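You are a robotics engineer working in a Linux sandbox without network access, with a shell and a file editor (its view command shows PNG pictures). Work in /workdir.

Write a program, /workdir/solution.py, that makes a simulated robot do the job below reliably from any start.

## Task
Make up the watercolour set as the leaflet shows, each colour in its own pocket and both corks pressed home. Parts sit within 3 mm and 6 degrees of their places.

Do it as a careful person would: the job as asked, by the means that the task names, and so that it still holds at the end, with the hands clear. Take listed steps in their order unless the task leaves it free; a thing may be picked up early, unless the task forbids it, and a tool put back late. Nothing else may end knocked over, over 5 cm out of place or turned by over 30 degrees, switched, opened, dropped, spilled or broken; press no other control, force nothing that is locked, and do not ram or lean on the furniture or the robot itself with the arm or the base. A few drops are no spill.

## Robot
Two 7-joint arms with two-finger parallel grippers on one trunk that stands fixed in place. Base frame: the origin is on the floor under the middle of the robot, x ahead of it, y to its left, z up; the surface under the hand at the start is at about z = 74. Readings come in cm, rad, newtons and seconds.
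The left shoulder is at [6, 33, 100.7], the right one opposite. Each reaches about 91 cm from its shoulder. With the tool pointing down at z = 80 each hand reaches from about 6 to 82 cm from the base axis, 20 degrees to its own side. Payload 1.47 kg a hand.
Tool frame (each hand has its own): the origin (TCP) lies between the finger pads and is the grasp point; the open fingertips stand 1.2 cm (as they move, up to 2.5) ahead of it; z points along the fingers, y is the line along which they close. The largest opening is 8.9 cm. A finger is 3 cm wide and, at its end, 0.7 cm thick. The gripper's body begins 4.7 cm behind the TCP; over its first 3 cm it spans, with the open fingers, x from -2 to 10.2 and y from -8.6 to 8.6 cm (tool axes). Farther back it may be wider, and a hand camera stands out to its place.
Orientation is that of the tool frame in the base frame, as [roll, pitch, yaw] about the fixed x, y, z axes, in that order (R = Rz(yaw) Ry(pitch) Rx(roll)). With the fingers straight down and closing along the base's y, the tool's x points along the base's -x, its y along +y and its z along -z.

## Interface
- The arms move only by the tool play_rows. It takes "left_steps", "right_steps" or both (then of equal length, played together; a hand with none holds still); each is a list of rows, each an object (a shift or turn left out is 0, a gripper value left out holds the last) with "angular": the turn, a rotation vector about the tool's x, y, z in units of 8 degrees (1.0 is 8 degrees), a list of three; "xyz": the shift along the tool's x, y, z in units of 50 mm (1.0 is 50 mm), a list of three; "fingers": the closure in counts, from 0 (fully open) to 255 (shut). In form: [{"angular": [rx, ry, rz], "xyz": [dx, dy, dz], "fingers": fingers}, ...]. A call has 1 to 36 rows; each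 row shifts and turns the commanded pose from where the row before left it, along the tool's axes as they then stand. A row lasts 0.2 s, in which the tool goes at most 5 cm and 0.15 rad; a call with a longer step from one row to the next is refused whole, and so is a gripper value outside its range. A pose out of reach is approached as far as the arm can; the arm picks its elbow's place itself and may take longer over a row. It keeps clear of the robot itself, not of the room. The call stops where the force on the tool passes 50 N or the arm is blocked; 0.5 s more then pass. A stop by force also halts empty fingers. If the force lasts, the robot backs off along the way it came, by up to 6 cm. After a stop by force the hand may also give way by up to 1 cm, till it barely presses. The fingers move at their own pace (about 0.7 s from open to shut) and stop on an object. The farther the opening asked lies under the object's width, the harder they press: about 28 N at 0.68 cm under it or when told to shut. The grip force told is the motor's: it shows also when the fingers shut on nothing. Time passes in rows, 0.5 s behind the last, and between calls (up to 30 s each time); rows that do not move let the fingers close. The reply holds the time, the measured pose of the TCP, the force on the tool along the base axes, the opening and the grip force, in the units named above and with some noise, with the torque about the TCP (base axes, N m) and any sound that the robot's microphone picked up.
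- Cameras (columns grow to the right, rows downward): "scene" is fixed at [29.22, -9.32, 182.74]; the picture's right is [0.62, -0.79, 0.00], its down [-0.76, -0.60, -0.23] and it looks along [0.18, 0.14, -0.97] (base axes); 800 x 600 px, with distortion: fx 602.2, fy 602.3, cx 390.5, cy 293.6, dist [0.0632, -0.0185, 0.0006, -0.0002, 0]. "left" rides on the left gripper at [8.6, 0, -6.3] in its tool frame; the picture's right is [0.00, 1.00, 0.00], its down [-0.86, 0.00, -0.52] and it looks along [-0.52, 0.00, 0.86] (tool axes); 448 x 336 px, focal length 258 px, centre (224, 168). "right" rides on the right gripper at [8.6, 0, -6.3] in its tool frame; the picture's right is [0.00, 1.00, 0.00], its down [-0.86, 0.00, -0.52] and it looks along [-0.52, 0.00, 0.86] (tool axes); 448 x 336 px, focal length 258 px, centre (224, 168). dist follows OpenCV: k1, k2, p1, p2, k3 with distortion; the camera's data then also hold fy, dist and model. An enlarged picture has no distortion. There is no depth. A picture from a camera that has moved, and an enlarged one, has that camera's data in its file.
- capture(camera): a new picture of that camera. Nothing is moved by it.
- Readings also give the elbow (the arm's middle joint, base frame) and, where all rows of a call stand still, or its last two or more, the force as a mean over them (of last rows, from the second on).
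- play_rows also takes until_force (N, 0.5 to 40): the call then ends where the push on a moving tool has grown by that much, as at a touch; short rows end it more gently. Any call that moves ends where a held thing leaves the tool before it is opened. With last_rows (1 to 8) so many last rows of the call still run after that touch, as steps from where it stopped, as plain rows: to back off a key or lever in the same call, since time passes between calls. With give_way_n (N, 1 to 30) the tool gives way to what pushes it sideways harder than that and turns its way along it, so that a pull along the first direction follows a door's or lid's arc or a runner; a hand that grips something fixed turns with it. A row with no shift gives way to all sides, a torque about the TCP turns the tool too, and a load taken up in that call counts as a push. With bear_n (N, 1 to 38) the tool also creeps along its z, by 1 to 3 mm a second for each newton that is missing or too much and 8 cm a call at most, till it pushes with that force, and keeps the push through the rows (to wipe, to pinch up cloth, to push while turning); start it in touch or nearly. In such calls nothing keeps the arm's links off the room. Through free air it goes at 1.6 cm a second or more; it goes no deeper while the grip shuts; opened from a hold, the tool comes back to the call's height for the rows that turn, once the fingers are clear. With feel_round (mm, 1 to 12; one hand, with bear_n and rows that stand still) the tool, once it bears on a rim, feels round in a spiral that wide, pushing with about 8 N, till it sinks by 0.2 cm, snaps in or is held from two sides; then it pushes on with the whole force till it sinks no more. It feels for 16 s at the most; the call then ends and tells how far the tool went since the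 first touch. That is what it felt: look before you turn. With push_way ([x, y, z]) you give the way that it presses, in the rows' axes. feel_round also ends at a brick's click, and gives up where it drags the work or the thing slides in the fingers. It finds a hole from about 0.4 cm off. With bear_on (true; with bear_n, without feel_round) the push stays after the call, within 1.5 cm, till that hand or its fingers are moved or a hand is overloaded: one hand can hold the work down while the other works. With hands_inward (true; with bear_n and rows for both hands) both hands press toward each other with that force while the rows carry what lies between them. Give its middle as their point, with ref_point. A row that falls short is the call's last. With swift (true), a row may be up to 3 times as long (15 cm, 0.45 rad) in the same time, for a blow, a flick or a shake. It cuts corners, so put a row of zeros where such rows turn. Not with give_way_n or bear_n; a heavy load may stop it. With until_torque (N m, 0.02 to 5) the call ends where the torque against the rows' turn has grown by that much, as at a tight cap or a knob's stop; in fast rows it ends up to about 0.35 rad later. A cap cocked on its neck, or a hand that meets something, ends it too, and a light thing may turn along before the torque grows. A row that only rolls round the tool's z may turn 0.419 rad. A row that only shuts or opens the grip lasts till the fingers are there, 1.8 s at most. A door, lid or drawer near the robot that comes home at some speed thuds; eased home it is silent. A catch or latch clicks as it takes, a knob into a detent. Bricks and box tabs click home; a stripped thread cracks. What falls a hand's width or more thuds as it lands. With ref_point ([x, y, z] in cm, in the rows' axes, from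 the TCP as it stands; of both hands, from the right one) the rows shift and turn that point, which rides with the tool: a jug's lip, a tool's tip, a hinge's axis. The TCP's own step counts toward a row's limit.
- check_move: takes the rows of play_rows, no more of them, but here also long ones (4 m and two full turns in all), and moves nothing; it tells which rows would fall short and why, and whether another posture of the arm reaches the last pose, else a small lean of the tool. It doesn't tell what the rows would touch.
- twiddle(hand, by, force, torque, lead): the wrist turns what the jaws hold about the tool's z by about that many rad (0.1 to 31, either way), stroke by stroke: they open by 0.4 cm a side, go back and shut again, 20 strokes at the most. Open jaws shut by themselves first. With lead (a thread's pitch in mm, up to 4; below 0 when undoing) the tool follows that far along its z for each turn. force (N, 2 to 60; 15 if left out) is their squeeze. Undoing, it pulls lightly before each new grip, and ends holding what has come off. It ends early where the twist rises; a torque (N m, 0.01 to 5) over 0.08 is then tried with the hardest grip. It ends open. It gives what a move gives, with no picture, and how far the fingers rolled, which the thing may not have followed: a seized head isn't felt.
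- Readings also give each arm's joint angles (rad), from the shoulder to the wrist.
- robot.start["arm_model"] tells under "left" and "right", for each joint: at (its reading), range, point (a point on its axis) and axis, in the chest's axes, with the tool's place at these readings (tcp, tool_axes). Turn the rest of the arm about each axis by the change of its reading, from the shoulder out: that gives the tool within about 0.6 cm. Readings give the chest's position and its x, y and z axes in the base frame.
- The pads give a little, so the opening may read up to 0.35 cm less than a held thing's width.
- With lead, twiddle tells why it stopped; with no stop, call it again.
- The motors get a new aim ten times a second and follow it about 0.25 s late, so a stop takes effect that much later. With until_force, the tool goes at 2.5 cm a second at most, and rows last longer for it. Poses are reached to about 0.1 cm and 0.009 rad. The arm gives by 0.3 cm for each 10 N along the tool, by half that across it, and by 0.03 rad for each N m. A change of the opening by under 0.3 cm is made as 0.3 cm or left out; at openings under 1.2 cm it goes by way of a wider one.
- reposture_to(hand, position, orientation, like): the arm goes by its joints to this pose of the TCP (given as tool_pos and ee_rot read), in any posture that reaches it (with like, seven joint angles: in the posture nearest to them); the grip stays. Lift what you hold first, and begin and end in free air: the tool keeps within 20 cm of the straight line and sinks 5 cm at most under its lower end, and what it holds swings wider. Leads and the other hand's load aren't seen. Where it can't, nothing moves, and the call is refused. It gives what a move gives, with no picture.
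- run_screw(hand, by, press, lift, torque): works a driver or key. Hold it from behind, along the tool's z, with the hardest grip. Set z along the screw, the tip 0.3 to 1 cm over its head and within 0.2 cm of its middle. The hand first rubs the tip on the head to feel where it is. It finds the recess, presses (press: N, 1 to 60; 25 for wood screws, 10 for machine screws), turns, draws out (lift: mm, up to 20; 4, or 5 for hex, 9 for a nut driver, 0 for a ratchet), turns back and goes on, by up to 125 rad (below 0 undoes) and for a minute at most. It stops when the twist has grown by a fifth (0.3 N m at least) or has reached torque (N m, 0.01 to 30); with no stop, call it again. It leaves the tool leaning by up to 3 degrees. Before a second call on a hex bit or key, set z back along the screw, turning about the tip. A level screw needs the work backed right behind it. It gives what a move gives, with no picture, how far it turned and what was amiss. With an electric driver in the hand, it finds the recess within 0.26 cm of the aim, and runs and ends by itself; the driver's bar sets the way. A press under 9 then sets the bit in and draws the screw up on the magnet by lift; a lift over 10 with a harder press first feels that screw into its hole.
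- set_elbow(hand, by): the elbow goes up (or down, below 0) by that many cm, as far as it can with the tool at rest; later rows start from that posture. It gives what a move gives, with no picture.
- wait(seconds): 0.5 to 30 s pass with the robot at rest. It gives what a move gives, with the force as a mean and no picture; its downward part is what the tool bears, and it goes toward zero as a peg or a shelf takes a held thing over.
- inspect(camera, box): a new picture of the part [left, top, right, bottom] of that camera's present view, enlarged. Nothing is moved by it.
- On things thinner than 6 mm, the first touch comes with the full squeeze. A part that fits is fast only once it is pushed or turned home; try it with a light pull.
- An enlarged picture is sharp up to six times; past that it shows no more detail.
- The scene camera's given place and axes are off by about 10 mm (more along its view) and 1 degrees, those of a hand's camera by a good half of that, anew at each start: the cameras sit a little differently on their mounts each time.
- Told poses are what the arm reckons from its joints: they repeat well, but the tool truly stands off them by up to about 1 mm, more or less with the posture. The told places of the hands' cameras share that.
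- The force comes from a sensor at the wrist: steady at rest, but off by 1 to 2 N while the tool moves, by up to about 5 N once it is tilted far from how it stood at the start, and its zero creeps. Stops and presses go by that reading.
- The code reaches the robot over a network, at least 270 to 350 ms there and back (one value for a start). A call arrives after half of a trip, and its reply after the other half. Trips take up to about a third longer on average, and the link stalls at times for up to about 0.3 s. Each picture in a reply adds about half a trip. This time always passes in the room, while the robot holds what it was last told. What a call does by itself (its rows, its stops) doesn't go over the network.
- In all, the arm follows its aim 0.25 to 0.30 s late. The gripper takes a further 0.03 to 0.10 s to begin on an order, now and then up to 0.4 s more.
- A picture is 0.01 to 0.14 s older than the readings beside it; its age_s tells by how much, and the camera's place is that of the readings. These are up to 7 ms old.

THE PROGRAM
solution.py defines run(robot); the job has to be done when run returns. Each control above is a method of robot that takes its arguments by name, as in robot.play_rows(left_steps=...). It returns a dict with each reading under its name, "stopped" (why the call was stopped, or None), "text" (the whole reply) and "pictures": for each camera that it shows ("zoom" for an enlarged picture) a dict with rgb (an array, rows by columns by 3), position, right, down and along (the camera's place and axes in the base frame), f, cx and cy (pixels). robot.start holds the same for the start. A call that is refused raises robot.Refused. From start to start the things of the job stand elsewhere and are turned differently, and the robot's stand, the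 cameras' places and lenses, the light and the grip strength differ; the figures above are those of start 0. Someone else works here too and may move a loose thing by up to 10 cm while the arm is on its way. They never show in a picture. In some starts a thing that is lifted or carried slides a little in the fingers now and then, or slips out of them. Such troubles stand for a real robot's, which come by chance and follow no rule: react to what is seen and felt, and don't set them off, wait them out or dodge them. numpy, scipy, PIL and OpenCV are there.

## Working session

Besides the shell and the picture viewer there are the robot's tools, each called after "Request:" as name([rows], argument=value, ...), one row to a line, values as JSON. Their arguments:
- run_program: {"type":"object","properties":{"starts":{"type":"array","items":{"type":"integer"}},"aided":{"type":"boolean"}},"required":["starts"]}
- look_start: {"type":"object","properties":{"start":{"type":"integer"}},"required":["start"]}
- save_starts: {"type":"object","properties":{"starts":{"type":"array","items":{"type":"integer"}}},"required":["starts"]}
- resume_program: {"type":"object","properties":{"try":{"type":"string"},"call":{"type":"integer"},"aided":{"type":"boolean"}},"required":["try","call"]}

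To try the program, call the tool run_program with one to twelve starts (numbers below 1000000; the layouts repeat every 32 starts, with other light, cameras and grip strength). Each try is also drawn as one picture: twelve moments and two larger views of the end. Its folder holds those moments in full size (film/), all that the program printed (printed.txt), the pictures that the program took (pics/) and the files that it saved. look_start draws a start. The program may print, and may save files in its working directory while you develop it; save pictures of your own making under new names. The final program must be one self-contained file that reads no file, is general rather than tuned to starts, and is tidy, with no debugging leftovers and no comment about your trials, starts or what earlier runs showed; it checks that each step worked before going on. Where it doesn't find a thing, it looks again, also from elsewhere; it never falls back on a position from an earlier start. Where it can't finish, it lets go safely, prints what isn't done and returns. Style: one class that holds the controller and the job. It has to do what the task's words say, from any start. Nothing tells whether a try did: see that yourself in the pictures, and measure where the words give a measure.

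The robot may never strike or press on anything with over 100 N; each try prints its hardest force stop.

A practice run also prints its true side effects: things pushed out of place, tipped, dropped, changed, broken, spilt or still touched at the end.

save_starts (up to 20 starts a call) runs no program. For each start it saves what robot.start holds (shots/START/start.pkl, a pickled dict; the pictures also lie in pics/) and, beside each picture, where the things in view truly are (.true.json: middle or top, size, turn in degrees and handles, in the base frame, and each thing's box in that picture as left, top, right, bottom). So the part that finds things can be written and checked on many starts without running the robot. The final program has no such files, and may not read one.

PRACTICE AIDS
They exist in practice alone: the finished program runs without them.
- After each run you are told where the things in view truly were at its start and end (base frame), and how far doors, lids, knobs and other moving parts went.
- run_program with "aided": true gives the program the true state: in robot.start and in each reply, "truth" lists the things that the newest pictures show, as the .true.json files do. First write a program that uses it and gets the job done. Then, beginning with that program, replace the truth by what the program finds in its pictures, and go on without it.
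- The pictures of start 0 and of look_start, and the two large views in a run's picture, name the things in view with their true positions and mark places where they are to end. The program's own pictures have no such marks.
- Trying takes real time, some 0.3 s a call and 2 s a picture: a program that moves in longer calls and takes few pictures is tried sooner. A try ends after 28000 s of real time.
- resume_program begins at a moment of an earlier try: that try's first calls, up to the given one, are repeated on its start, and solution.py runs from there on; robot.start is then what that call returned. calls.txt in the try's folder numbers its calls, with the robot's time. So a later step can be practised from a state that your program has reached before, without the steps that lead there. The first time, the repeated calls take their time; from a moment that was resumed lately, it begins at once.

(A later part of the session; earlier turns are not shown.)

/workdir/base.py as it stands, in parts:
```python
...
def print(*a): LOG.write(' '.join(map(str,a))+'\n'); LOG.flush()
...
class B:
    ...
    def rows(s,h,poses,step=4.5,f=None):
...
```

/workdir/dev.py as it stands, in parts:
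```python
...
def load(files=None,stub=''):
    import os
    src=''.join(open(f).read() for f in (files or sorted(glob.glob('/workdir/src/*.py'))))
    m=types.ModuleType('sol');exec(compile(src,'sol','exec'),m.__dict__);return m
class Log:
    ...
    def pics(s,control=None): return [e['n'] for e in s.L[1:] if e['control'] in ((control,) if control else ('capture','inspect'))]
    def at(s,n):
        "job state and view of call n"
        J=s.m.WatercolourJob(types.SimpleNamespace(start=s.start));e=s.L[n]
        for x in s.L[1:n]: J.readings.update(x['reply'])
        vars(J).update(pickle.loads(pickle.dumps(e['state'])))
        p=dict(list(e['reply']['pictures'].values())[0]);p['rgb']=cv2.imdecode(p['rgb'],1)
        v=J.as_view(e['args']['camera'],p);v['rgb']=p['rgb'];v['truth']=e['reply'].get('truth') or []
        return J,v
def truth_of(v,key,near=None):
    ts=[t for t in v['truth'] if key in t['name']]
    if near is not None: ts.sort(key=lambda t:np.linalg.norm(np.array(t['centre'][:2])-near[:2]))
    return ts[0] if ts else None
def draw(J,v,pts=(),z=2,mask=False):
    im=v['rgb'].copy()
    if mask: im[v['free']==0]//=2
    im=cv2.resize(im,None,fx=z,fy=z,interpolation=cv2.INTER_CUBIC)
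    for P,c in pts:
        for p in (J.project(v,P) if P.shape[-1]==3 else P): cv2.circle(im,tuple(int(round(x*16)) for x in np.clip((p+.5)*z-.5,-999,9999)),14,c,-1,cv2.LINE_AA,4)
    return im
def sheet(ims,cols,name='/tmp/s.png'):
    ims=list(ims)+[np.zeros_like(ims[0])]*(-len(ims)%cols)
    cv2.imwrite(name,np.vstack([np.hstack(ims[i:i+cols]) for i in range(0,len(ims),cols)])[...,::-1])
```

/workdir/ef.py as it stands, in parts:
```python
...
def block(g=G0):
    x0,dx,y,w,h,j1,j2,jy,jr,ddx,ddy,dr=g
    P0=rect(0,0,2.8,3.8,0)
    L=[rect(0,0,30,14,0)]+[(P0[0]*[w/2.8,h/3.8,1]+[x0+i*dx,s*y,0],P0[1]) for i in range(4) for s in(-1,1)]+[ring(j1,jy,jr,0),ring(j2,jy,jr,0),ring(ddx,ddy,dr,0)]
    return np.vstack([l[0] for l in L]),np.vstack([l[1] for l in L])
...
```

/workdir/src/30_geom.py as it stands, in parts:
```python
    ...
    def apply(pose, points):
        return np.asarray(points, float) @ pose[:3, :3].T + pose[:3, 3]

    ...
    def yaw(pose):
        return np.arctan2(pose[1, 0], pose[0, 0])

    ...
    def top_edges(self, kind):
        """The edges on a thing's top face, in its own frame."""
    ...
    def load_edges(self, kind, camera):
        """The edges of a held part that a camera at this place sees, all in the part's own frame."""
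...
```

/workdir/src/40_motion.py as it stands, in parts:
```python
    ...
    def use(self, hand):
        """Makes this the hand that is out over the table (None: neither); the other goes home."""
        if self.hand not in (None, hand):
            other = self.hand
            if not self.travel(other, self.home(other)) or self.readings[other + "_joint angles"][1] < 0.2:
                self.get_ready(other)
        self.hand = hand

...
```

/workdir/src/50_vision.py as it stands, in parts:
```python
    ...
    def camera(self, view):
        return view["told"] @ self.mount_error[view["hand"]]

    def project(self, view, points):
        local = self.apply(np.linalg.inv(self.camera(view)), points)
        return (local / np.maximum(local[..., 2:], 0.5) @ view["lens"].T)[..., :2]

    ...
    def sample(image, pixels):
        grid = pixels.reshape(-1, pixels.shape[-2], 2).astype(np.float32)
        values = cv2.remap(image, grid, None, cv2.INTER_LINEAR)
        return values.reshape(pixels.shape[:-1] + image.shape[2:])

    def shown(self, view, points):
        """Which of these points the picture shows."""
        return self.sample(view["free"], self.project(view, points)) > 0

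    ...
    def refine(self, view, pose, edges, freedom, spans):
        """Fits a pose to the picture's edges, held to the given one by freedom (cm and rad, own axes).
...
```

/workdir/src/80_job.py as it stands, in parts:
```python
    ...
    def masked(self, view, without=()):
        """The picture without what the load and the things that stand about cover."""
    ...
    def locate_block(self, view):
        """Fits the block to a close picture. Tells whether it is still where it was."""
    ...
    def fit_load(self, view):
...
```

```bash
cd /workdir && cat t15.py; ls runs; ls; cat runs/010_start1/out.txt | cut -c1-260 | head -150
```

```text
from dev import *
import sys,collections
m=load();ims=[];acc=collections.defaultdict(list)
for run in sys.argv[1:]:
    G=Log(run,m);last=None
    for n in G.pics('inspect'):
        if not G.L[n]['state']['held'] or G.L[n+1]['control']!='capture': continue
        J,v=G.at(n);name,H=J.held;ok=J.fit_load(v);H2=J.held[1];P=v['tool']@H2;kind=J.kind(name)
        t=truth_of(v,'cork' if 'cork' in name else 'wash' if name=='brush' else name.split()[0],P[:3,3]);h=m.BODY[kind][3]
        pitch=lambda H:np.degrees(np.arctan2(H[0,2],-H[2,2]))
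        J2,w=G.at(n+1);J2.locate_block(w);tb=truth_of(w,'beech')
        if name!=last and t and tb:
            seat=J2.seat(name)[:3,3];ts=J.apply(J.upright(*tb['centre'][:2],74,J.yaw(J2.block)),m.PARTS[name][1])
            e=(J.apply(P,(0,0,h/2))-t['centre'])-(seat-ts);hd=J.stance[v['hand']][3];e=J.upright(0,0,0,-hd)[:3,:3]@e
            acc[kind].append(np.r_[e,pitch(H2)-pitch(H),np.degrees(J.yaw(np.linalg.inv(H)@H2)),J.dbg,J2.dbg2])
            if abs(pitch(H2)-pitch(H))>1 or abs(e).max()>.13:
                print(run,n,name,acc[kind][-1],t['tilt']);ims.append(draw(J,v,[(J.apply(P,J.load_edges(kind,(np.linalg.inv(P)@J.camera(v))[:3,3])[:,:3]),(0,255,0))],1))
        last=name
for k,a in acc.items(): print(k,len(a),'mean',np.mean(a,0),'sd',np.std(a,0),'min',np.min(a,0)[-3:])
if ims: sheet(ims[:12],4)
002_start6
004_start0
005_start0
006_start0
007_start1
007_start17
007_start30
008_start0
009_start0
010_start1
010_start17
010_start2
010_start3
__pycache__
base.py
build.sh
cal0.pkl
dev.py
ed.py
ef.py
final.py
harness.py
lib0.py
pics
rows.pkl
runs
shots
solution.py
src
start0
t1.py
t10.py
t11.py
t12.py
t13.py
t14.py
t15.py
t16.py
t17.py
t2.py
t3.py
t4.py
t5.py
t6.py
t7.py
t8.py
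t9.py
[2 7s] get_ready left (-1.83 0.47 1.81 1.75 -0.45 1.52 0.04)
[4 14s] get_ready right (-1.84 0.47 1.82 1.75 -0.45 1.52 0.03)
[34 82s]   get_ready right (-1.83 0.47 1.82 1.75 -0.46 1.52 0.04)
[44 100s] cpu 16.36
[44 100s] block <72.25 24.06 74.00 y-93.2 t0.0> T[72.3, 24.3, 76.1] y-93.0 t0 z[74.0, 78.2]
[44 100s] leaflet <84.00 21.75 74.00 y-3.1 t0.0> T[93.8, 22.2, 87.3] y-95.0 t0 z[74.0, 100.5]
[44 100s] left [-0.27 -0.41 -0.13] [-0.23 -0.17  0.11] [183.06 144.65 106.01]
[44 100s] right [ 0.84 -0.1   0.38] [ 0.39 -0.52  0.27] [167.76 143.37 114.88]
[44 100s] yellow pan <47.47 48.89 74.00 y24.1 t0.0> T[47.3, 49.2, 74.9] y24.0 t0 z[74.0, 75.8]
[44 100s] orange pan <43.00 18.56 74.00 y5.7 t0.0> T[42.8, 18.5, 74.9] y-174.0 t0 z[74.0, 75.8]
[44 100s] red pan <57.77 17.87 74.00 y149.0 t0.0> T[57.8, 18.1, 74.9] y149.0 t0 z[74.0, 75.8]
[44 100s] pink pan <48.10 38.68 74.00 y112.3 t0.0> T[48.0, 38.8, 74.9] y112.0 t0 z[74.0, 75.8]
[44 100s] purple pan <42.89 -11.38 74.00 y108.8 t0.0> T[42.8, -11.3, 74.9] y-71.0 t0 z[74.0, 75.8]
[44 100s] blue pan <44.12 8.24 74.00 y70.5 t0.0> T[44.0, 8.3, 74.9] y-109.0 t0 z[74.0, 75.8]
[44 100s] green pan <41.54 27.88 74.00 y30.0 t0.0> T[41.5, 28.0, 74.9] y30.0 t0 z[74.0, 75.8]
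[44 100s] black pan <49.78 27.20 74.00 y40.7 t0.0> T[49.8, 27.5, 74.9] y41.0 t0 z[74.0, 75.8]
[44 100s] teal jar <50.20 -16.70 74.00 y17.9 t0.0> T[50.1, -16.6, 76.0] y-173.0 t0 z[74.0, 78.0]
[44 100s] grey jar <71.76 -16.05 74.00 y18.7 t0.0> T[71.6, -15.9, 76.0] y-44.0 t0 z[74.0, 78.0]
[44 100s] first cork <56.56 -6.95 74.00 y20.9 t0.0> T[52.3, 7.4, 75.0] y-126.0 t0 z[74.0, 76.1] | T[56.5, -6.8, 75.0] y-53.0 t0 z[74.0, 76.1]
[44 100s] second cork <52.42 7.31 74.00 y7.8 t0.0> T[52.3, 7.4, 75.0] y-126.0 t0 z[74.0, 76.1] | T[56.5, -6.8, 75.0] y-53.0 t0 z[74.0, 76.1]
[44 100s] dish <48.23 -27.20 74.00 y7.0 t0.0> T[48.1, -27.1, 74.9] y-83.0 t0 z[74.0, 75.9]
[44 100s] brush None T[60.3, -24.3, 80.9] y-88.0 t0 z[74.6, 87.2]
[44 100s] holder <60.46 -24.58 74.00 y2.7 t0.0> T[60.3, -24.3, 75.5] y-88.0 t0 z[74.0, 77.0]
[44 100s] survey
[44 100s] plan yellow pan {cost:0.82 hand:left grasp:{turn:1.57 tilt:0.10 height:0.95 ahead:0.21 width:2.60} play:1.40 heading:-1.15 put_heading:-0.06 goal:None}
[46 110s]   observe (yellow pan <47.31 49.02 74.00 y24.2 t0.0> T[47.3, 49.2, 74.9] y24.0 t0 z[74.0, 75.8])
[51 118s] pick yellow pan True 2.59 (yellow pan <-0.32 0.00 3.56 y-90.0 t6.0>)
[53 122s]   locate_load None [-0.32  0.    3.56] (0.00 -0.99 0.10) <76.24 35.44 79.12 y86.7 t0.1> T[76.2, 35.6, 80.1] y87.0 t0 z[79.1, 81.0]
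[54 122s]   locate_block True <72.18 24.08 73.82 y-93.1 t0.3> T[72.3, 24.3, 76.1] y-93.0 t0 z[74.0, 78.2]
[54 122s]   locate_seat [76.21 35.49 75.58] [-11.6   3.4   1.8]
[56 128s]   insert yellow pan 0 0.18
[59 131s] insert yellow pan True T[76.3, 35.7, 76.7] y87.0 t0 z[75.8, 77.6]
[59 131s] plan orange pan {cost:1.62 hand:left grasp:{turn:0.00 tilt:0.00 height:0.95 ahead:0.00 width:3.60} play:1.40 heading:0.10 put_heading:1.52 goal:None}
[61 135s]   observe (orange pan <42.81 18.35 74.00 y6.2 t0.0> T[42.8, 18.5, 74.9] y-174.0 t0 z[74.0, 75.8])
[66 143s] pick orange pan True 3.60 (orange pan <0.00 0.00 3.38 y0.0 t0.0>)
[68 147s]   locate_load None [0.   0.   3.38] (1.00 0.00 0.00) <76.01 31.57 78.90 y86.8 t0.0> T[76.0, 31.7, 79.7] y-93.0 t0 z[78.8, 80.6]
[69 147s]   locate_block True <72.24 24.03 73.88 y-93.3 t0.1> T[72.3, 24.3, 76.1] y-93.0 t0 z[74.0, 78.2]
[69 147s]   locate_seat [76.06 31.43 75.67] [-7.6  3.4  1.8]
[71 153s]   insert orange pan 0 0.21
[74 156s] insert orange pan True T[76.1, 31.6, 76.7] y-93.0 t0 z[75.8, 77.6]
[74 156s] plan red pan {cost:1.65 hand:left grasp:{turn:0.00 tilt:0.00 height:0.95 ahead:0.00 width:3.60} play:1.40 heading:-0.54 put_heading:-1.63 goal:None}
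[76 162s]   observe (red pan <57.78 17.88 74.00 y149.1 t0.0> T[57.8, 18.1, 74.9] y149.0 t0 z[74.0, 75.8])
[81 170s] pick red pan True 3.60 (red pan <-0.00 0.00 3.38 y-180.0 t0.0>)
[83 173s]   locate_load None [-0.    0.    3.38] (-1.00 -0.00 0.00) <75.86 27.38 78.96 y86.9 t0.1> T[75.9, 27.5, 79.8] y87.0 t0 z[78.9, 80.8]
[84 173s]   locate_block True <72.23 24.07 73.85 y-93.3 t0.1> T[72.3, 24.3, 76.1] y-93.0 t0 z[74.0, 78.2]
[84 173s]   locate_seat [75.83 27.46 75.66] [-3.6  3.4  1.8]
[86 179s]   insert red pan 0 0.26
[89 182s] insert red pan True T[75.9, 27.7, 76.7] y86.0 t0 z[75.8, 77.6]
[89 182s] plan pink pan {cost:2.27 hand:left grasp:{turn:0.00 tilt:0.10 height:0.95 ahead:0.21 width:3.60} play:1.40 heading:-1.18 put_heading:-1.63 goal:None}
[91 186s]   observe
[93 191s]     observe (black pan <49.76 27.31 74.00 y40.6 t0.0> T[49.8, 27.5, 74.9] y41.0 t0 z[74.0, 75.8]) (green pan <41.54 27.87 74.00 y30.0 t0.0> T[41.5, 28.0, 74.9] y30.0 t0 z[74.0, 75.8]) (pink pan <48.13 38.80 74.00 y112.0 t0.0> T[48.0, 38.8, 74.9] y112
[93 191s]   search pink pan True
[93 191s] pick pink pan False 8.88 None
[93 191s] plan pink pan {cost:2.28 hand:left grasp:{turn:0.00 tilt:0.10 height:0.95 ahead:0.21 width:3.60} play:1.40 heading:-1.19 put_heading:-1.63 goal:None}
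[95 196s]   observe (pink pan <47.99 38.60 74.00 y111.3 t0.0> T[48.0, 38.8, 74.9] y112.0 t0 z[74.0, 75.8])
[100 205s] pick pink pan True 3.60 (pink pan <-0.32 0.00 3.50 y-180.0 t6.0>)
[102 208s]   locate_load None [-0.32  0.    3.5 ] (-0.99 -0.00 0.10) <75.68 23.53 78.98 y86.8 t0.2> T[75.7, 23.7, 79.9] y86.0 t0 z[78.9, 80.8]
[103 208s]   locate_block True <72.23 24.04 73.85 y-93.2 t0.1> T[72.3, 24.3, 76.1] y-93.0 t0 z[74.0, 78.2]
[103 208s]   locate_seat [75.6  23.45 75.65] [0.4 3.4 1.8]
[105 214s]   insert pink pan 0 0.19
[108 217s] insert pink pan True T[75.6, 23.7, 76.7] y86.0 t0 z[75.8, 77.6]
[108 217s] plan purple pan {cost:0.44 hand:left grasp:{turn:1.57 tilt:0.00 height:0.95 ahead:0.00 width:2.60} play:1.40 heading:0.33 put_heading:-0.06 goal:None}
[110 223s]   observe (purple pan <42.79 -11.42 74.00 y108.9 t0.0> T[42.8, -11.3, 74.9] y-71.0 t0 z[74.0, 75.8])
[115 231s] pick purple pan True 2.59 (purple pan <0.00 0.00 3.44 y-90.0 t0.0>)
[117 236s]   locate_load None [0.   0.   3.44] (-0.00 -1.00 0.00) <69.53 35.91 78.90 y86.8 t0.1> T[69.5, 36.0, 79.7] y-93.0 t0 z[78.8, 80.7]
[118 236s]   locate_block True <72.20 24.07 73.88 y-93.4 t0.0> T[72.3, 24.3, 76.1] y-93.0 t0 z[74.0, 78.2]
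[118 236s]   locate_seat [69.49 35.85 75.67] [-11.6  -3.4   1.8]
[120 242s]   insert purple pan 0 0.25
[123 245s] insert purple pan True T[69.5, 36.0, 76.7] y-93.0 t0 z[75.8, 77.6]
[123 245s] plan blue pan {cost:1.24 hand:left grasp:{turn:0.00 tilt:0.00 height:0.95 ahead:0.00 width:3.60} play:1.40 heading:-1.91 put_heading:1.51 goal:None}
[125 250s]   observe (second cork <52.07 7.13 74.00 y0.3 t0.0> T[52.3, 7.4, 75.0] y-126.0 t0 z[74.0, 76.1] | T[56.5, -6.8, 75.0] y-53.0 t0 z[74.0, 76.1]) (blue pan <43.88 8.10 74.00 y70.7 t0.0> T[44.0, 8.3, 74.9] y-109.0 t0 z[74.0, 75.8])
[130 259s] pick blue pan True 3.60 (blue pan <0.00 0.00 3.38 y-180.0 t0.0>)
[132 266s]   locate_load None [0.   0.   3.38] (-1.00 -0.00 0.00) <69.27 31.89 79.01 y-93.3 t0.2> T[69.3, 32.0, 79.8] y87.0 t0 z[78.9, 80.8]
[133 266s]   locate_block True <72.23 24.05 73.87 y-93.4 t0.0> T[72.3, 24.3, 76.1] y-93.0 t0 z[74.0, 78.2]
[133 266s]   locate_seat [69.28 31.83 75.67] [-7.6 -3.4  1.8]
[135 270s]   insert blue pan 0 0.85
[137 272s]   locate_load None [0.   0.   3.38] (-1.00 -0.00 0.00) <69.27 31.86 78.93 y-93.5 t0.2> T[69.3, 32.0, 79.8] y87.0 t0 z[78.8, 80.7]
[138 272s]   locate_block True <72.26 24.06 73.87 y-93.2 t0.0> T[72.3, 24.3, 76.1] y-93.0 t0 z[74.0, 78.2]
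[138 272s]   locate_seat [69.3  31.84 75.68] [-7.6 -3.4  1.8]
[140 277s]   insert blue pan 1 0.83
[142 280s] insert blue pan False T[69.3, 32.1, 76.7] y88.0 t0 z[75.8, 77.6]
[142 280s] plan green pan {cost:0.85 hand:left grasp:{turn:0.00 tilt:0.00 height:0.95 ahead:0.00 width:3.60} play:1.40 heading:0.52 put_heading:-1.63 goal:None}
[144 284s]   observe (black pan <49.74 27.30 74.00 y40.7 t0.0> T[49.8, 27.5, 74.9] y41.0 t0 z[74.0, 75.8]) (green pan <41.53 27.86 74.00 y29.9 t0.0> T[41.5, 28.0, 74.9] y30.0 t0 z[74.0, 75.8])
[149 292s] pick green pan True 3.60 (green pan <-0.00 0.00 3.38 y-0.0 t0.0>)
[151 296s]   locate_load None [-0.    0.    3.38] (1.00 -0.00 0.00) <69.06 27.85 79.03 y-93.0 t0.2> T[69.1, 28.0, 79.9] y-93.0 t1 z[79.0, 80.9]
[152 296s]   locate_block True <72.22 24.06 73.85 y-93.3 t0.0> T[72.3, 24.3, 76.1] y-93.0 t0 z[74.0, 78.2]
[152 296s]   locate_seat [69.04 27.85 75.65] [-3.6 -3.4  1.8]
[154 302s]   insert green pan 0 0.21
[157 306s] insert green pan True T[69.1, 28.0, 76.7] y-94.0 t0 z[75.8, 77.6]
[157 306s] plan black pan {cost:0.87 hand:left grasp:{turn:0.00 tilt:0.00 height:0.95 ahead:0.00 width:3.60} play:1.40 heading:0.71 put_heading:-1.63 goal:None}
[159 312s]   observe (black pan <49.78 27.30 74.00 y40.7 t0.0> T[49.8, 27.5, 74.9] y41.0 t0 z[74.0, 75.8])
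[164 320s] pick black pan True 3.60 (black pan <0.00 0.00 3.38 y-0.0 t0.0>)
[166 325s]   locate_load None [0.   0.   3.38] (1.00 -0.00 0.00) <68.78 23.87 78.96 y-93.0 t0.1> T[68.8, 24.0, 79.9] y-93.0 t0 z[78.9, 80.8]
[167 325s]   locate_block True <72.22 24.03 73.84 y-93.2 t0.1> T[72.3, 24.3, 76.1] y-93.0 t0 z[74.0, 78.2]
[167 325s]   locate_seat [68.81 23.83 75.64] [ 0.4 -3.4  1.8]
[169 330s]   insert black pan 0 0.80
[171 331s]   locate_load None [0.   0.   3.38] (1.00 -0.00 0.00) <68.81 23.82 78.95 y-93.4 t0.1> T[68.8, 24.0, 79.8] y-93.0 t0 z[78.9, 80.8]
[172 331s]   locate_block True <72.25 24.04 73.83 y-93.2 t0.0> T[72.3, 24.3, 76.1] y-93.0 t0 z[74.0, 78.2]
[172 331s]   locate_seat [68.83 23.83 75.63] [ 0.4 -3.4  1.8]
[174 336s]   insert black pan 1 0.81
[176 339s] insert black pan False T[68.8, 24.0, 76.7] y-93.0 t0 z[75.8, 77.6]
[176 339s] plan teal jar {cost:0.28 hand:left grasp:{turn:None tilt:0.10 height:1.60 ahead:0.00 width:3.80} play:1.40 heading:-0.84 put_heading:0.05 goal:None}
[178 343s]   observe (teal jar <50.09 -16.90 74.00 y8.7 t0.0> T[50.1, -16.6, 76.0] y-173.0 t0 z[74.0, 78.0])
[183 351s] pick teal jar True 3.76 (teal jar <-0.18 0.00 4.16 y0.0 t6.0>)
[185 355s]   locate_load None [-0.18  0.    4.16] (0.99 0.00 0.10) <75.53 18.35 78.92 y3.2 t0.0> T[75.4, 18.5, 80.9] y-122.0 t0 z[78.9, 82.9]
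[186 355s]   locate_block True <72.18 24.03 73.84 y-93.3 t0.0> T[72.3, 24.3, 76.1] y-93.0 t0 z[74.0, 78.2]
[186 355s]   locate_seat [75.45 18.23 75.64] [5.6 3.6 1.8]
[188 360s]   insert teal jar 0 0.86
[190 362s]   locate_load None [-0.18  0.    4.16] (0.99 0.00 0.10) <75.40 18.24 78.93 y3.2 t0.1> T[75.3, 18.4, 80.9] y-122.0 t0 z[78.9, 82.9]
[191 362s]   locate_block True <72.17 24.02 73.84 y-93.2 t0.0> T[72.3, 24.3, 76.1] y-93.0 t0 z[74.0, 78.2]
[191 362s]   locate_seat [75.45 18.22 75.64] [5.6 3.6 1.8]
[193 367s]   insert teal jar 1 0.84
[195 370s] insert teal jar False T[75.8, 18.5, 78.1] y-122.0 t10 z[75.6, 80.5]
[195 370s] plan grey jar {cost:3.58 hand:left grasp:{turn:None tilt:0.52 height:1.60 ahead:0.00 width:3.80} play:1.40 heading:-0.64 put_heading:0.49 goal:None}
[197 373s]   observe (grey jar <71.62 -16.17 74.00 y-1.3 t0.0> T[71.6, -15.9, 76.0] y-44.0 t0 z[74.0, 78.0])
[202 381s] pick grey jar True 3.76 (grey jar <-1.17 0.00 4.44 y0.0 t30.0>)
[204 385s]   locate_load None [-1.17  0.    4.44] (0.87 0.00 0.50) <75.04 12.27 79.01 y28.4 t0.2> T[75.0, 12.4, 80.9] y20.0 t0 z[78.9, 82.9]
[205 385s]   locate_block True <72.20 24.03 73.83 y-93.3 t0.1> T[72.3, 24.3, 76.1] y-93.0 t0 z[74.0, 78.2]
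[205 385s]   locate_seat [75.13 12.24 75.61] [11.6  3.6  1.8]
[207 389s]   insert grey jar 0 1.08
[209 391s]   locate_load None [-1.17  0.    4.44] (0.87 0.00 0.50) <75.07 12.19 78.94 y28.3 t0.2> T[75.0, 12.3, 80.8] y20.0 t2 z[78.7, 82.8]
[210 391s]   locate_block True <72.20 24.02 73.84 y-93.2 t0.1> T[72.3, 24.3, 76.1] y-93.0 t0 z[74.0, 78.2]
[210 391s]   locate_seat [75.14 12.23 75.62] [11.6  3.6  1.8]
[212 395s]   insert grey jar 1 1.08
[214 398s] insert grey jar False T[75.4, 12.6, 78.2] y26.0 t16 z[75.7, 80.8]
[214 398s] plan first cork {cost:0.14 hand:left grasp:{turn:None tilt:0.10 height:1.10 ahead:0.21 width:3.24} play:1.40 heading:-0.67 put_heading:-0.21 goal:None}
[216 402s]   observe (first cork <56.48 -7.09 74.00 y-13.0 t0.0> T[52.3, 7.4, 75.0] y-126.0 t0 z[74.0, 76.1] | T[56.5, -6.8, 75.0] y-53.0 t0 z[74.0, 76.1])
[221 411s] pick first cork True 3.20 (first cork <-0.34 0.00 3.68 y0.0 t6.0>)
[223 414s]   locate_load None [-0.34  0.    3.68] (0.99 0.00 0.10) <75.47 18.27 82.05 y-11.9 t0.2> T[52.3, 7.4, 75.0] y-126.0 t0 z[74.0, 76.1] | T[75.3, 18.5, 83.1] y-26.0 t0 z[82.1, 84.2]
[224 414s]   locate_block True <72.20 24.07 73.88 y-93.3 t0.2> T[72.3, 24.3, 76.1] y-93.0 t0 z[74.0, 78.2]
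[224 414s]   locate_seat [75.47 18.28 78.9 ] [5.6 3.6 5. ]
[226 420s]   insert first cork 0 0.15
[227 423s]   BEAR t: 423.0
[227 423s]   pressed first cork -0.35
[233 432s]   touch <75.21 18.30 83.65 y-11.8 t6.2>
[234 435s]   BEAR t: 434.8
[234 435s]   press <75.25 18.25 83.53 y-11.7 t6.1> (-6.20 1.82 12.29)
[235 437s]   BEAR t: 437.3
[235 437s]   press <75.34 18.27 83.50 y-11.6 t6.2> (-16.36 4.95 33.36)
[238 441s] insert first cork True T[52.3, 7.4, 75.0] y-126.0 t0 z[74.0, 76.1] | T[75.6, 18.5, 80.0] y-23.0 t0 z[78.9, 81.0]
[238 441s] plan second cork {cost:0.54 hand:left grasp:{turn:None tilt:0.21 height:1.10 ahead:0.42 width:3.24} play:1.40 heading:-0.51 put_heading:-0.29 goal:None}
[239 446s]   travel FAILED left [51.99  7.18 82.81 -0.51  0.21] [52.09  7.27 81.25 -0.51  0.21] (-0.38 0.49 0.89 2.16 -0.73 0.56 0.51)
[239 446s] pick second cork False 4.67 None
[239 446s] plan second cork {cost:0.54 hand:left grasp:{turn:None tilt:0.21 height:1.10 ahead:0.42 width:3.24} play:1.40 heading:-0.51 put_heading:-0.29 goal:None}
[241 447s]   observe (second cork <52.26 7.15 74.00 y13.1 t0.0> T[52.3, 7.4, 75.0] y-126.0 t0 z[74.0, 76.1] | T[75.6, 18.5, 80.0] y-23.0 t0 z[78.9, 81.0])
[246 456s] pick second cork True 3.17 (second cork <-0.70 0.00 3.75 y-0.0 t12.0>)
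[248 459s]   locate_load None [-0.7   0.    3.75] (0.98 -0.00 0.21) <75.18 12.20 82.18 y-16.7 t0.2> T[75.1, 12.4, 83.3] y-114.0 t1 z[82.2, 84.4] | T[75.6, 18.5, 80.0] y-23.0 t0 z[78.9, 81.0]
[249 459s]   locate_block True <72.23 24.08 73.86 y-93.3 t0.2> T[72.3, 24.3, 76.1] y-93.0 t0 z[74.0, 78.2]
[249 459s]   locate_seat [75.2  12.34 78.87] [11.55  3.65  5.  ]
[251 465s]   insert second cork 0 0.19
```

View /workdir/start0/pics/000_scene.png

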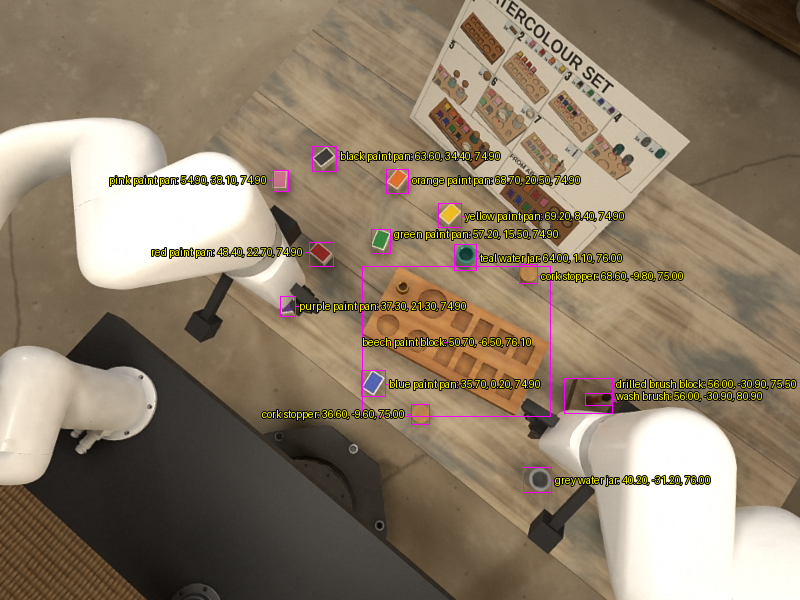

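```bash
cd /workdir && cat t17.py; for z in 1.68 1.73 1.77; do sed -i -E "s/\(0.025, 1\.[0-9]+\), \(0.2, 1.8\)/(0.025, $z), (0.2, 1.8)/" src/30_geom.py; echo z $z; python3 t15.py 010_start1 010_start2 010_start3 010_start17 | grep -v '^010' ; done
```

```text
from dev import *
m=load()
for run in ('009_start0','010_start1','010_start2','010_start3','010_start17'):
    G=Log(run,m)
    n=[n for n in G.pics('inspect') if G.L[n]['state']['held'][0]=='brush' and G.L[n+1]['control']=='capture'][0]
    J,v=G.at(n);v['free'][:]=1;H=J.held[1];P=v['tool']@H;out=[]
    for r,z in ((.58,0),(.56,8),(.56,9.6)):
        E=J.ring(r,z,count=48);E=E[E[:,0]>.45];Q,px,nr,_=J.trace(v,P,E,7)
        e=((px-J.project(v,J.apply(P,Q)))*nr).sum(1);dz=((J.project(v,J.apply(P,Q+(0,0,1)))-J.project(v,J.apply(P,Q)))*nr).sum(1);dx=((J.project(v,J.apply(P,Q+(1,0,0)))-J.project(v,J.apply(P,Q)))*nr).sum(1)
        out.append((np.median(e/dz),np.median(e/dx)))
    t=truth_of(v,'wash');print(run,np.degrees(J.stance[v['hand']][4]),np.array(out).ravel(),J.apply(P,(0,0,6.3))-t['centre'])
z 1.68
pan 32 mean [-0.02 -0.01  0.04 -0.51 -0.09  1.89  0.95  0.96] sd [0.05 0.04 0.04 1.03 0.2  0.09 0.05 0.03] min [1.69 0.83 0.84]
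jar 8 mean [-0.04  0.02  0.06  0.2  -0.    1.79  0.95  0.91] sd [0.04 0.04 0.02 0.16 0.   0.06 0.03 0.07] min [1.7  0.9  0.77]
cork 8 mean [-0.02  0.03  0.03 -0.01 -0.    1.73  0.91  0.96] sd [0.06 0.04 0.03 0.01 0.   0.1  0.04 0.03] min [1.56 0.83 0.91]
dish 4 mean [-0.09  0.03  0.03  0.12  0.    1.74  0.93  0.88] sd [0.1  0.03 0.02 0.25 0.   0.07 0.03 0.07] min [1.65 0.88 0.76]
brush 4 mean [-0.09  0.03  0.04 -0.12 -0.    1.57  0.91  0.94] sd [0.04 0.05 0.06 0.13 0.   0.09 0.03 0.05] min [1.5  0.86 0.89]
z 1.73
pan 32 mean [-0.04 -0.01  0.02  2.12 -0.14  1.77  0.87  0.96] sd [0.06 0.04 0.04 1.88 0.26 0.06 0.05 0.03] min [1.64 0.75 0.84]
jar 8 mean [-0.04  0.02  0.06  0.2  -0.    1.79  0.95  0.91] sd [0.04 0.04 0.02 0.16 0.   0.06 0.03 0.07] min [1.7  0.9  0.77]
cork 8 mean [-0.02  0.03  0.03 -0.01 -0.    1.73  0.91  0.96] sd [0.06 0.04 0.03 0.01 0.   0.1  0.04 0.03] min [1.56 0.83 0.91]
dish 4 mean [-0.09  0.03  0.03  0.12  0.    1.74  0.93  0.88] sd [0.1  0.03 0.02 0.25 0.   0.07 0.03 0.07] min [1.65 0.88 0.76]
brush 4 mean [-0.09  0.03  0.04 -0.12 -0.    1.57  0.91  0.94] sd [0.04 0.05 0.06 0.13 0.   0.09 0.03 0.05] min [1.5  0.86 0.89]
z 1.77
pan 32 mean [-0.03 -0.    0.03  0.05 -0.09  1.79  0.85  0.96] sd [0.05 0.04 0.05 0.64 0.23 0.07 0.05 0.03] min [1.64 0.73 0.84]
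jar 8 mean [-0.04  0.02  0.06  0.2  -0.    1.79  0.95  0.91] sd [0.04 0.04 0.02 0.16 0.   0.06 0.03 0.07] min [1.7  0.9  0.77]
cork 8 mean [-0.02  0.03  0.03 -0.01 -0.    1.73  0.91  0.96] sd [0.06 0.04 0.03 0.01 0.   0.1  0.04 0.03] min [1.56 0.83 0.91]
dish 4 mean [-0.09  0.03  0.03  0.12  0.    1.74  0.93  0.88] sd [0.1  0.03 0.02 0.25 0.   0.07 0.03 0.07] min [1.65 0.88 0.76]
brush 4 mean [-0.09  0.03  0.04 -0.12 -0.    1.57  0.91  0.94] sd [0.04 0.05 0.06 0.13 0.   0.09 0.03 0.05] min [1.5  0.86 0.89]
```

```bash
cd /workdir && cat > t18.py <<'E'
from dev import *
m=load();ims=[]
import matplotlib; matplotlib.use('Agg'); import matplotlib.pyplot as plt
fig,ax=plt.subplots(4,1,figsize=(12,13))
for run in ('009_start0','010_start1','010_start2','010_start3','010_start17'):
    G=Log(run,m)
    for n in G.pics('inspect'):
        h=G.L[n]['state']['held']
        if not h or 'pan' not in h[0] or G.L[n+1]['control']=='capture': continue
        J,v=G.at(n);v['free'][:]=1;name,H=J.held;P=v['tool']@H
        cam=(np.linalg.inv(P)@J.camera(v))[:3,3]
        E=J.load_edges('pan',cam);E=E[(E[:,2]<.1)|(E[:,2]>1.79)]
        P2,share,_=J.refine(v,P,E,(.2,.2,.2,.0005,.0005,.01),(8,4,3,2))
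        if share<.85: continue
        ax_=0 if abs(cam[0])>abs(cam[1]) else 1;s=np.sign(cam[ax_]);half=(1.3,1.8)[ax_]
        tilt=np.degrees(J.stance[v['hand']][4])
        # profile along far side at z=1.8 plane, near side at z=1.8 plane, foot, sides
        t=np.arange(-.4,.4,.005)
        def prof(f):
            pts=np.array([[f(a,b) for a in t] for b in np.linspace(-.6,.6,9)])
            if ax_: pts=pts[...,[1,0,2]]
            im=J.sample(v['image'],J.project(v,J.apply(P2,pts))).mean(0)
            return np.linalg.norm(np.gradient(im,axis=0),axis=1)
        c=plt.cm.jet(tilt/30)
        for a,f in zip(ax,(lambda a,b:(-s*(half+a),b,1.8),lambda a,b:(s*(half+a),b,1.8),lambda a,b:(s*half,b,a),lambda a,b:(b,(3.1-half+a),1.8))):
            p=prof(f);a.plot(t,p/p.max(),c=c,lw=.6)
for a,t in zip(ax,('far','near','foot','side')): a.set_title(t);a.grid()
plt.tight_layout();plt.savefig('/tmp/s.png',dpi=75)
E
python3 t18.py
```

```text
Traceback (most recent call last):
  File "/workdir/t18.py", line 3, in <module>
    import matplotlib; matplotlib.use('Agg'); import matplotlib.pyplot as plt
    ^^^^^^^^^^^^^^^^^
ModuleNotFoundError: No module named 'matplotlib'
```

```bash
cd /workdir && cat > t18.py <<'E'
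from dev import *
m=load();rows=[]
for run in ('009_start0','010_start1','010_start2','010_start3','010_start17'):
    G=Log(run,m)
    for n in G.pics('inspect'):
        h=G.L[n]['state']['held']
        if not h or 'pan' not in h[0] or G.L[n+1]['control']=='capture': continue
        J,v=G.at(n);v['free'][:]=1;name,H=J.held;P=v['tool']@H
        cam=(np.linalg.inv(P)@J.camera(v))[:3,3]
        E=J.load_edges('pan',cam);E=E[(E[:,2]<.1)|(E[:,2]>1.79)]
        P2,share,_=J.refine(v,P,E,(.2,.2,.2,.0005,.0005,.01),(8,4,3,2))
        if share<.85: continue
        ax_=0 if abs(cam[0])>abs(cam[1]) else 1;s=np.sign(cam[ax_]);half=(1.3,1.8)[ax_]
        tilt=np.degrees(J.stance[v['hand']][4])
        t=np.arange(-.5,.5,.004)
        def prof(f):
            pts=np.array([[f(a,b) for a in t] for b in np.linspace(-.6,.6,9)])
            if ax_: pts=pts[...,[1,0,2]]
            return J.sample(v['image'],J.project(v,J.apply(P2,pts))).mean(0)
        r=np.vstack([prof(f) for f in (lambda a,b:(-s*(half+a),b,1.8),lambda a,b:(s*(half+a),b,1.8),lambda a,b:(s*half,b,a),lambda a,b:(b,(3.1-half+a),1.8))])
        rows.append((tilt+ax_*.1,np.repeat(r[None],16,0)))
rows.sort(key=lambda r:r[0]);print([round(r[0],1) for r in rows])
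im=np.vstack([r[1] for r in rows]).clip(0,255).astype(np.uint8).copy()
for k in range(4):
    for a in (-.2,0): im[::4,int(250*k+125+a*250)]=(0,255,0)
cv2.imwrite('/tmp/s.png',im[...,::-1])
E
python3 t18.py
```

```text
[np.float64(0.0), np.float64(0.0), np.float64(0.0), np.float64(0.0), np.float64(0.0), np.float64(0.0), np.float64(0.0), np.float64(0.0), np.float64(0.0), np.float64(0.0), np.float64(0.0), np.float64(0.0), np.float64(0.0), np.float64(0.0), np.float64(0.0), np.float64(0.0), np.float64(0.0), np.float64(0.0), np.float64(0.0), np.float64(0.1), np.float64(0.1), np.float64(0.1), np.float64(6.0), np.float64(6.0), np.float64(6.1), np.float64(6.1), np.float64(6.1), np.float64(12.0), np.float64(12.0)]
```

View /tmp/s.png

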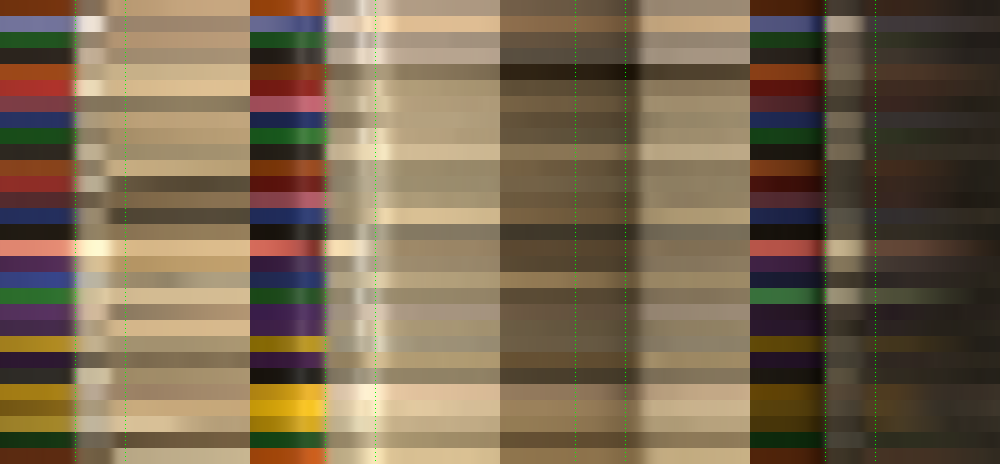

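```bash
cd /workdir && sed -i -E "s/\(0.025, 1\.[0-9]+\), \(0.2, 1.8\)/(0.04, 1.775), (0.2, 1.8)/" src/30_geom.py; python3 t15.py 009_start0 010_start1 010_start2 010_start3 010_start17; sed -n 150,200p runs/010_start1/out.txt | cut -c1-250
```

```text
010_start1 273 dish [-0.15  0.02  0.04  0.53  0.    1.8   0.96  0.93] 0
010_start2 53 yellow pan [ 0.03 -0.01  0.14 -0.08  0.03  1.89  0.97  0.95] 0
010_start2 288 dish [-0.22  0.   -0.01 -0.15  0.    1.71  0.91  0.76] 0
010_start17 53 yellow pan [ 0.02  0.06  0.06 -2.82 -0.06  1.81  0.94  0.97] 3
010_start17 298 brush [-0.14 -0.   -0.02  0.01  0.    1.54  0.86  0.89] 0
pan 40 mean [-0.02 -0.01  0.04 -0.07 -0.11  1.92  0.96  0.96] sd [0.05 0.04 0.04 0.48 0.19 0.06 0.04 0.03] min [1.77 0.83 0.84]
jar 10 mean [-0.05  0.02  0.07  0.17 -0.    1.8   0.96  0.92] sd [0.04 0.04 0.02 0.16 0.   0.06 0.03 0.06] min [1.7  0.9  0.77]
cork 10 mean [-0.02  0.02  0.02 -0.01 -0.    1.7   0.9   0.97] sd [0.06 0.04 0.03 0.01 0.   0.11 0.04 0.03] min [1.53 0.83 0.91]
dish 5 mean [-0.07  0.03  0.04  0.12  0.    1.74  0.92  0.9 ] sd [0.09 0.02 0.03 0.23 0.   0.06 0.03 0.07] min [1.65 0.88 0.76]
brush 5 mean [-0.09  0.03  0.05 -0.13 -0.    1.52  0.89  0.94] sd [0.03 0.05 0.06 0.12 0.   0.12 0.04 0.05] min [1.33 0.82 0.89]
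[251 465s]   insert second cork 0 0.19
[252 468s]   BEAR t: 467.7
[252 468s]   pressed second cork -0.34
[258 478s]   touch <74.81 12.44 83.77 y-16.9 t12.0>
[259 480s]   BEAR t: 480.5
[259 480s]   press <74.77 12.47 83.64 y-16.9 t12.2> (-5.05 2.01 12.14)
[260 483s]   BEAR t: 483.0
[260 483s]   press <74.91 12.38 83.64 y-16.8 t12.4> (-14.21 5.17 32.99)
[263 487s] insert second cork True T[75.4, 12.5, 80.0] y-116.0 t0 z[78.9, 81.0] | T[75.7, 18.5, 80.0] y-23.0 t0 z[78.9, 81.0]
[263 487s] plan dish {cost:0.75 hand:left grasp:{turn:None tilt:0.21 height:0.95 ahead:0.42 width:5.20} play:1.40 heading:-0.96 put_heading:-0.50 goal:None}
[264 492s]   travel FAILED left [ 48.2  -27.16  82.44  -0.96   0.21] [ 48.07 -27.07  80.63  -0.96   0.21] (0.56 1.10 0.73 1.09 -0.77 0.99 0.33)
[264 492s] pick dish False 6.59 None
[264 492s] plan dish {cost:0.75 hand:left grasp:{turn:None tilt:0.21 height:0.95 ahead:0.42 width:5.20} play:1.40 heading:-0.96 put_heading:-0.50 goal:None}
[266 493s]   observe (dish <48.07 -27.30 74.00 y4.2 t0.0> T[48.1, -27.1, 74.9] y-83.0 t0 z[74.0, 75.9])
[271 502s] pick dish True 5.15 (dish <-0.67 0.00 3.38 y0.0 t12.0>)
[273 506s]   locate_load None [-0.67  0.    3.38] (0.98 0.00 0.21) <68.44 17.75 79.14 y-29.0 t0.3> T[68.4, 18.0, 79.9] y-57.0 t0 z[79.0, 80.9]
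[274 506s]   locate_block True <72.26 24.05 73.88 y-93.2 t0.1> T[72.3, 24.3, 76.1] y-93.0 t0 z[74.0, 78.2]
[274 506s]   locate_seat [68.31 17.85 75.67] [ 6.4 -3.6  1.8]
[276 512s]   insert dish 0 0.24
[279 516s] insert dish True T[68.4, 18.1, 76.7] y-57.0 t0 z[75.8, 77.7]
[279 516s] plan brush {cost:2.11 hand:right grasp:{turn:None tilt:0.31 height:6.40 ahead:0.00 width:1.20} play:1.40 heading:0.15 put_heading:0.63 goal:None}
[282 525s]   get_ready left (-1.83 0.47 1.81 1.75 -0.45 1.52 0.04)
[284 529s]   observe (holder <60.35 -24.42 74.00 y2.2 t0.0> T[60.3, -24.3, 75.5] y-88.0 t0 z[74.0, 77.0])
[289 538s] pick brush True 1.20 (brush <-2.12 0.00 9.02 y-0.0 t18.0>)
[291 542s]   locate_load None [-2.12  0.    9.02] (0.95 -0.00 0.31) <68.03 11.78 80.53 y35.7 t0.2> T[67.9, 11.8, 86.8] y-61.0 t0 z[80.5, 93.1]
[292 542s]   locate_block True <72.54 24.13 74.11 y-93.2 t0.1> T[72.3, 24.3, 76.1] y-93.0 t0 z[74.0, 78.2]
[292 542s]   locate_seat [68.26 11.97 75.92] [12.38 -3.58  1.8 ]
[294 550s]   insert brush 0 -0.06
[297 554s] insert brush True T[68.1, 12.0, 82.1] y-61.0 t0 z[75.8, 88.4]
[300 564s] get_ready right (-1.83 0.47 1.81 1.74 -0.45 1.52 0.03)
[300 564s] cpu 24.14
```

```bash
cd /workdir && cat > t19.py <<'E'
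from dev import *
m=load();ims=[]
for run,n in (('010_start1',273),('010_start2',288)):
    G=Log(run,m);J,v=G.at(n);J.fit_load(v);P=v['tool']@J.held[1]
    t=truth_of(v,'mixing');print('dish',J.apply(P,(0,0,.95))-t['centre'])
    ims.append(draw(J,v,[(J.apply(P,J.load_edges('dish',(np.linalg.inv(P)@J.camera(v))[:3,3])[:,:3]),(0,255,0))],1.5))
    J,w=G.at(n+1);b0=J.block.copy();J.locate_block(w);tb=truth_of(w,'beech');print(tb['centre'],tb['yaw'],b0[:3,3],J.block[:3,3],np.degrees(J.yaw(J.block)),np.degrees(J.yaw(b0)))
    E=J.top_edges('block');wm=J.masked(w);W=J.apply(J.block,E[:,:3]);ok=J.shown(wm,W)
    ims.append(draw(J,w,[(W[ok],(0,255,0))],1.5))
sheet(ims,2)
E
python3 t19.py
```

```text
dish [-0.17 -0.17 -0.09]
[72.3, 24.3, 76.1] -93.0 [72.23 24.08 73.86] [72.26 24.05 73.88] -93.1921236370741 -93.27451327616116
dish [-0.05 -0.12 -0.01]
[57.4, 4.4, 76.1] -176.0 [57.41  4.28 73.98] [57.47  4.46 74.02] -175.20325371820473 -175.93037021060343
```

View /tmp/s.png

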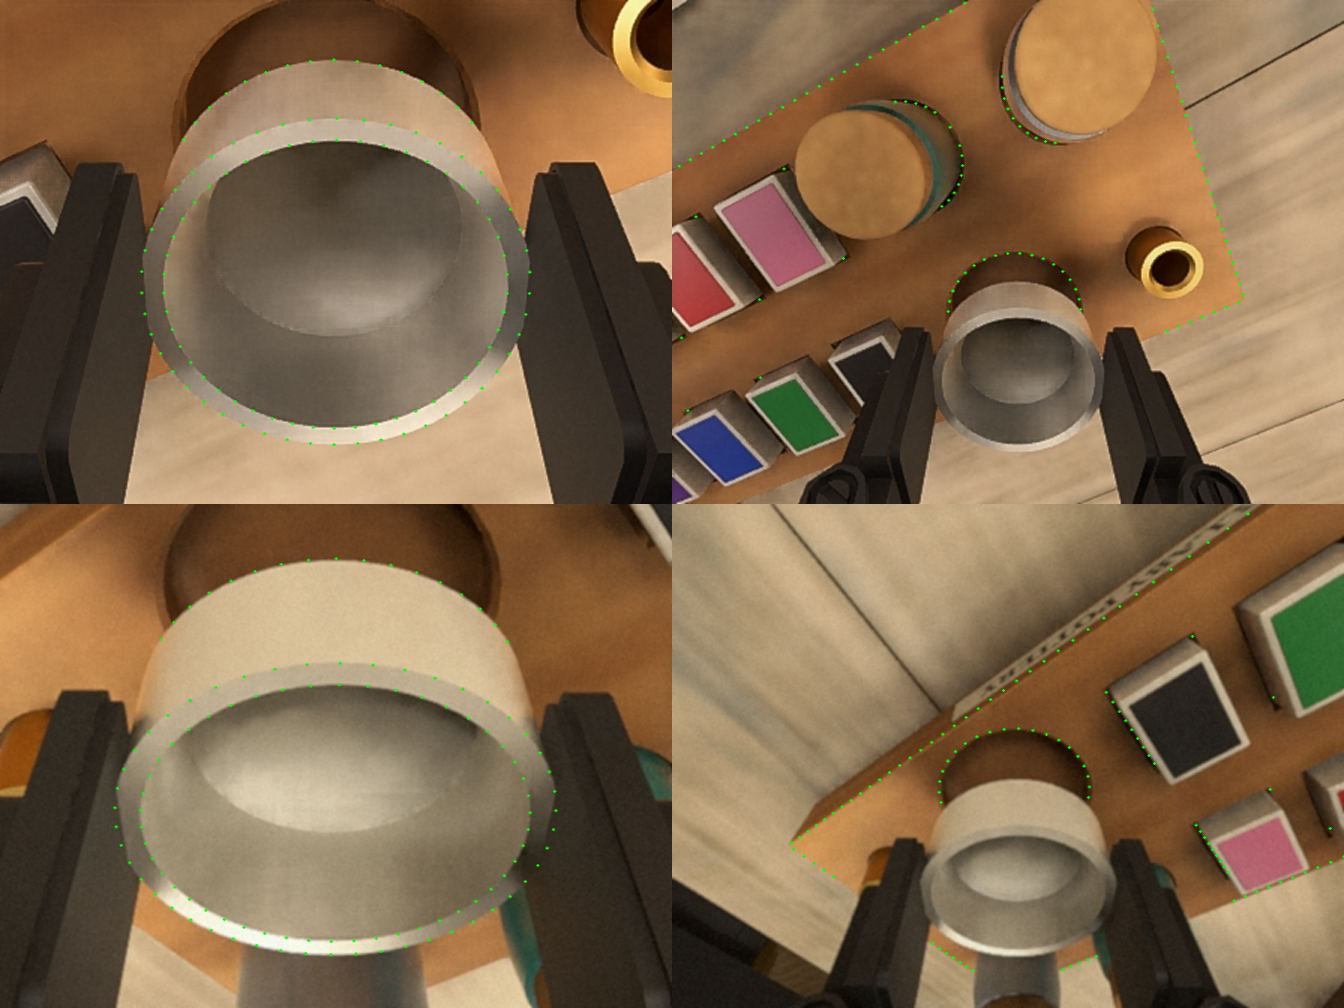

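```bash
cd /workdir && cat > t19.py <<'E'
from dev import *
m=load();ims=[]
for run,n in (('010_start2',288),):
    G=Log(run,m)
    J,w=G.at(n+1);b0=J.block.copy();J.locate_block(w);print(J.block,b0)
    E=J.top_edges('block');wm=J.masked(w);W=J.apply(J.block,E[:,:3]);ok=J.shown(wm,W)
    ims.append(draw(J,w,[(W[ok],(0,255,0)),(J.apply(b0,E[:,:3])[ok],(255,0,0))],3))
sheet(ims,1)
E
python3 t19.py
```

```text
[[-1.    0.08 -0.   57.47]
 [-0.08 -1.    0.    4.46]
 [-0.    0.    1.   74.02]
 [ 0.    0.    0.    1.  ]] [[-1.    0.07  0.   57.41]
 [-0.07 -1.    0.    4.28]
 [ 0.    0.    1.   73.98]
 [ 0.    0.    0.    1.  ]]
```

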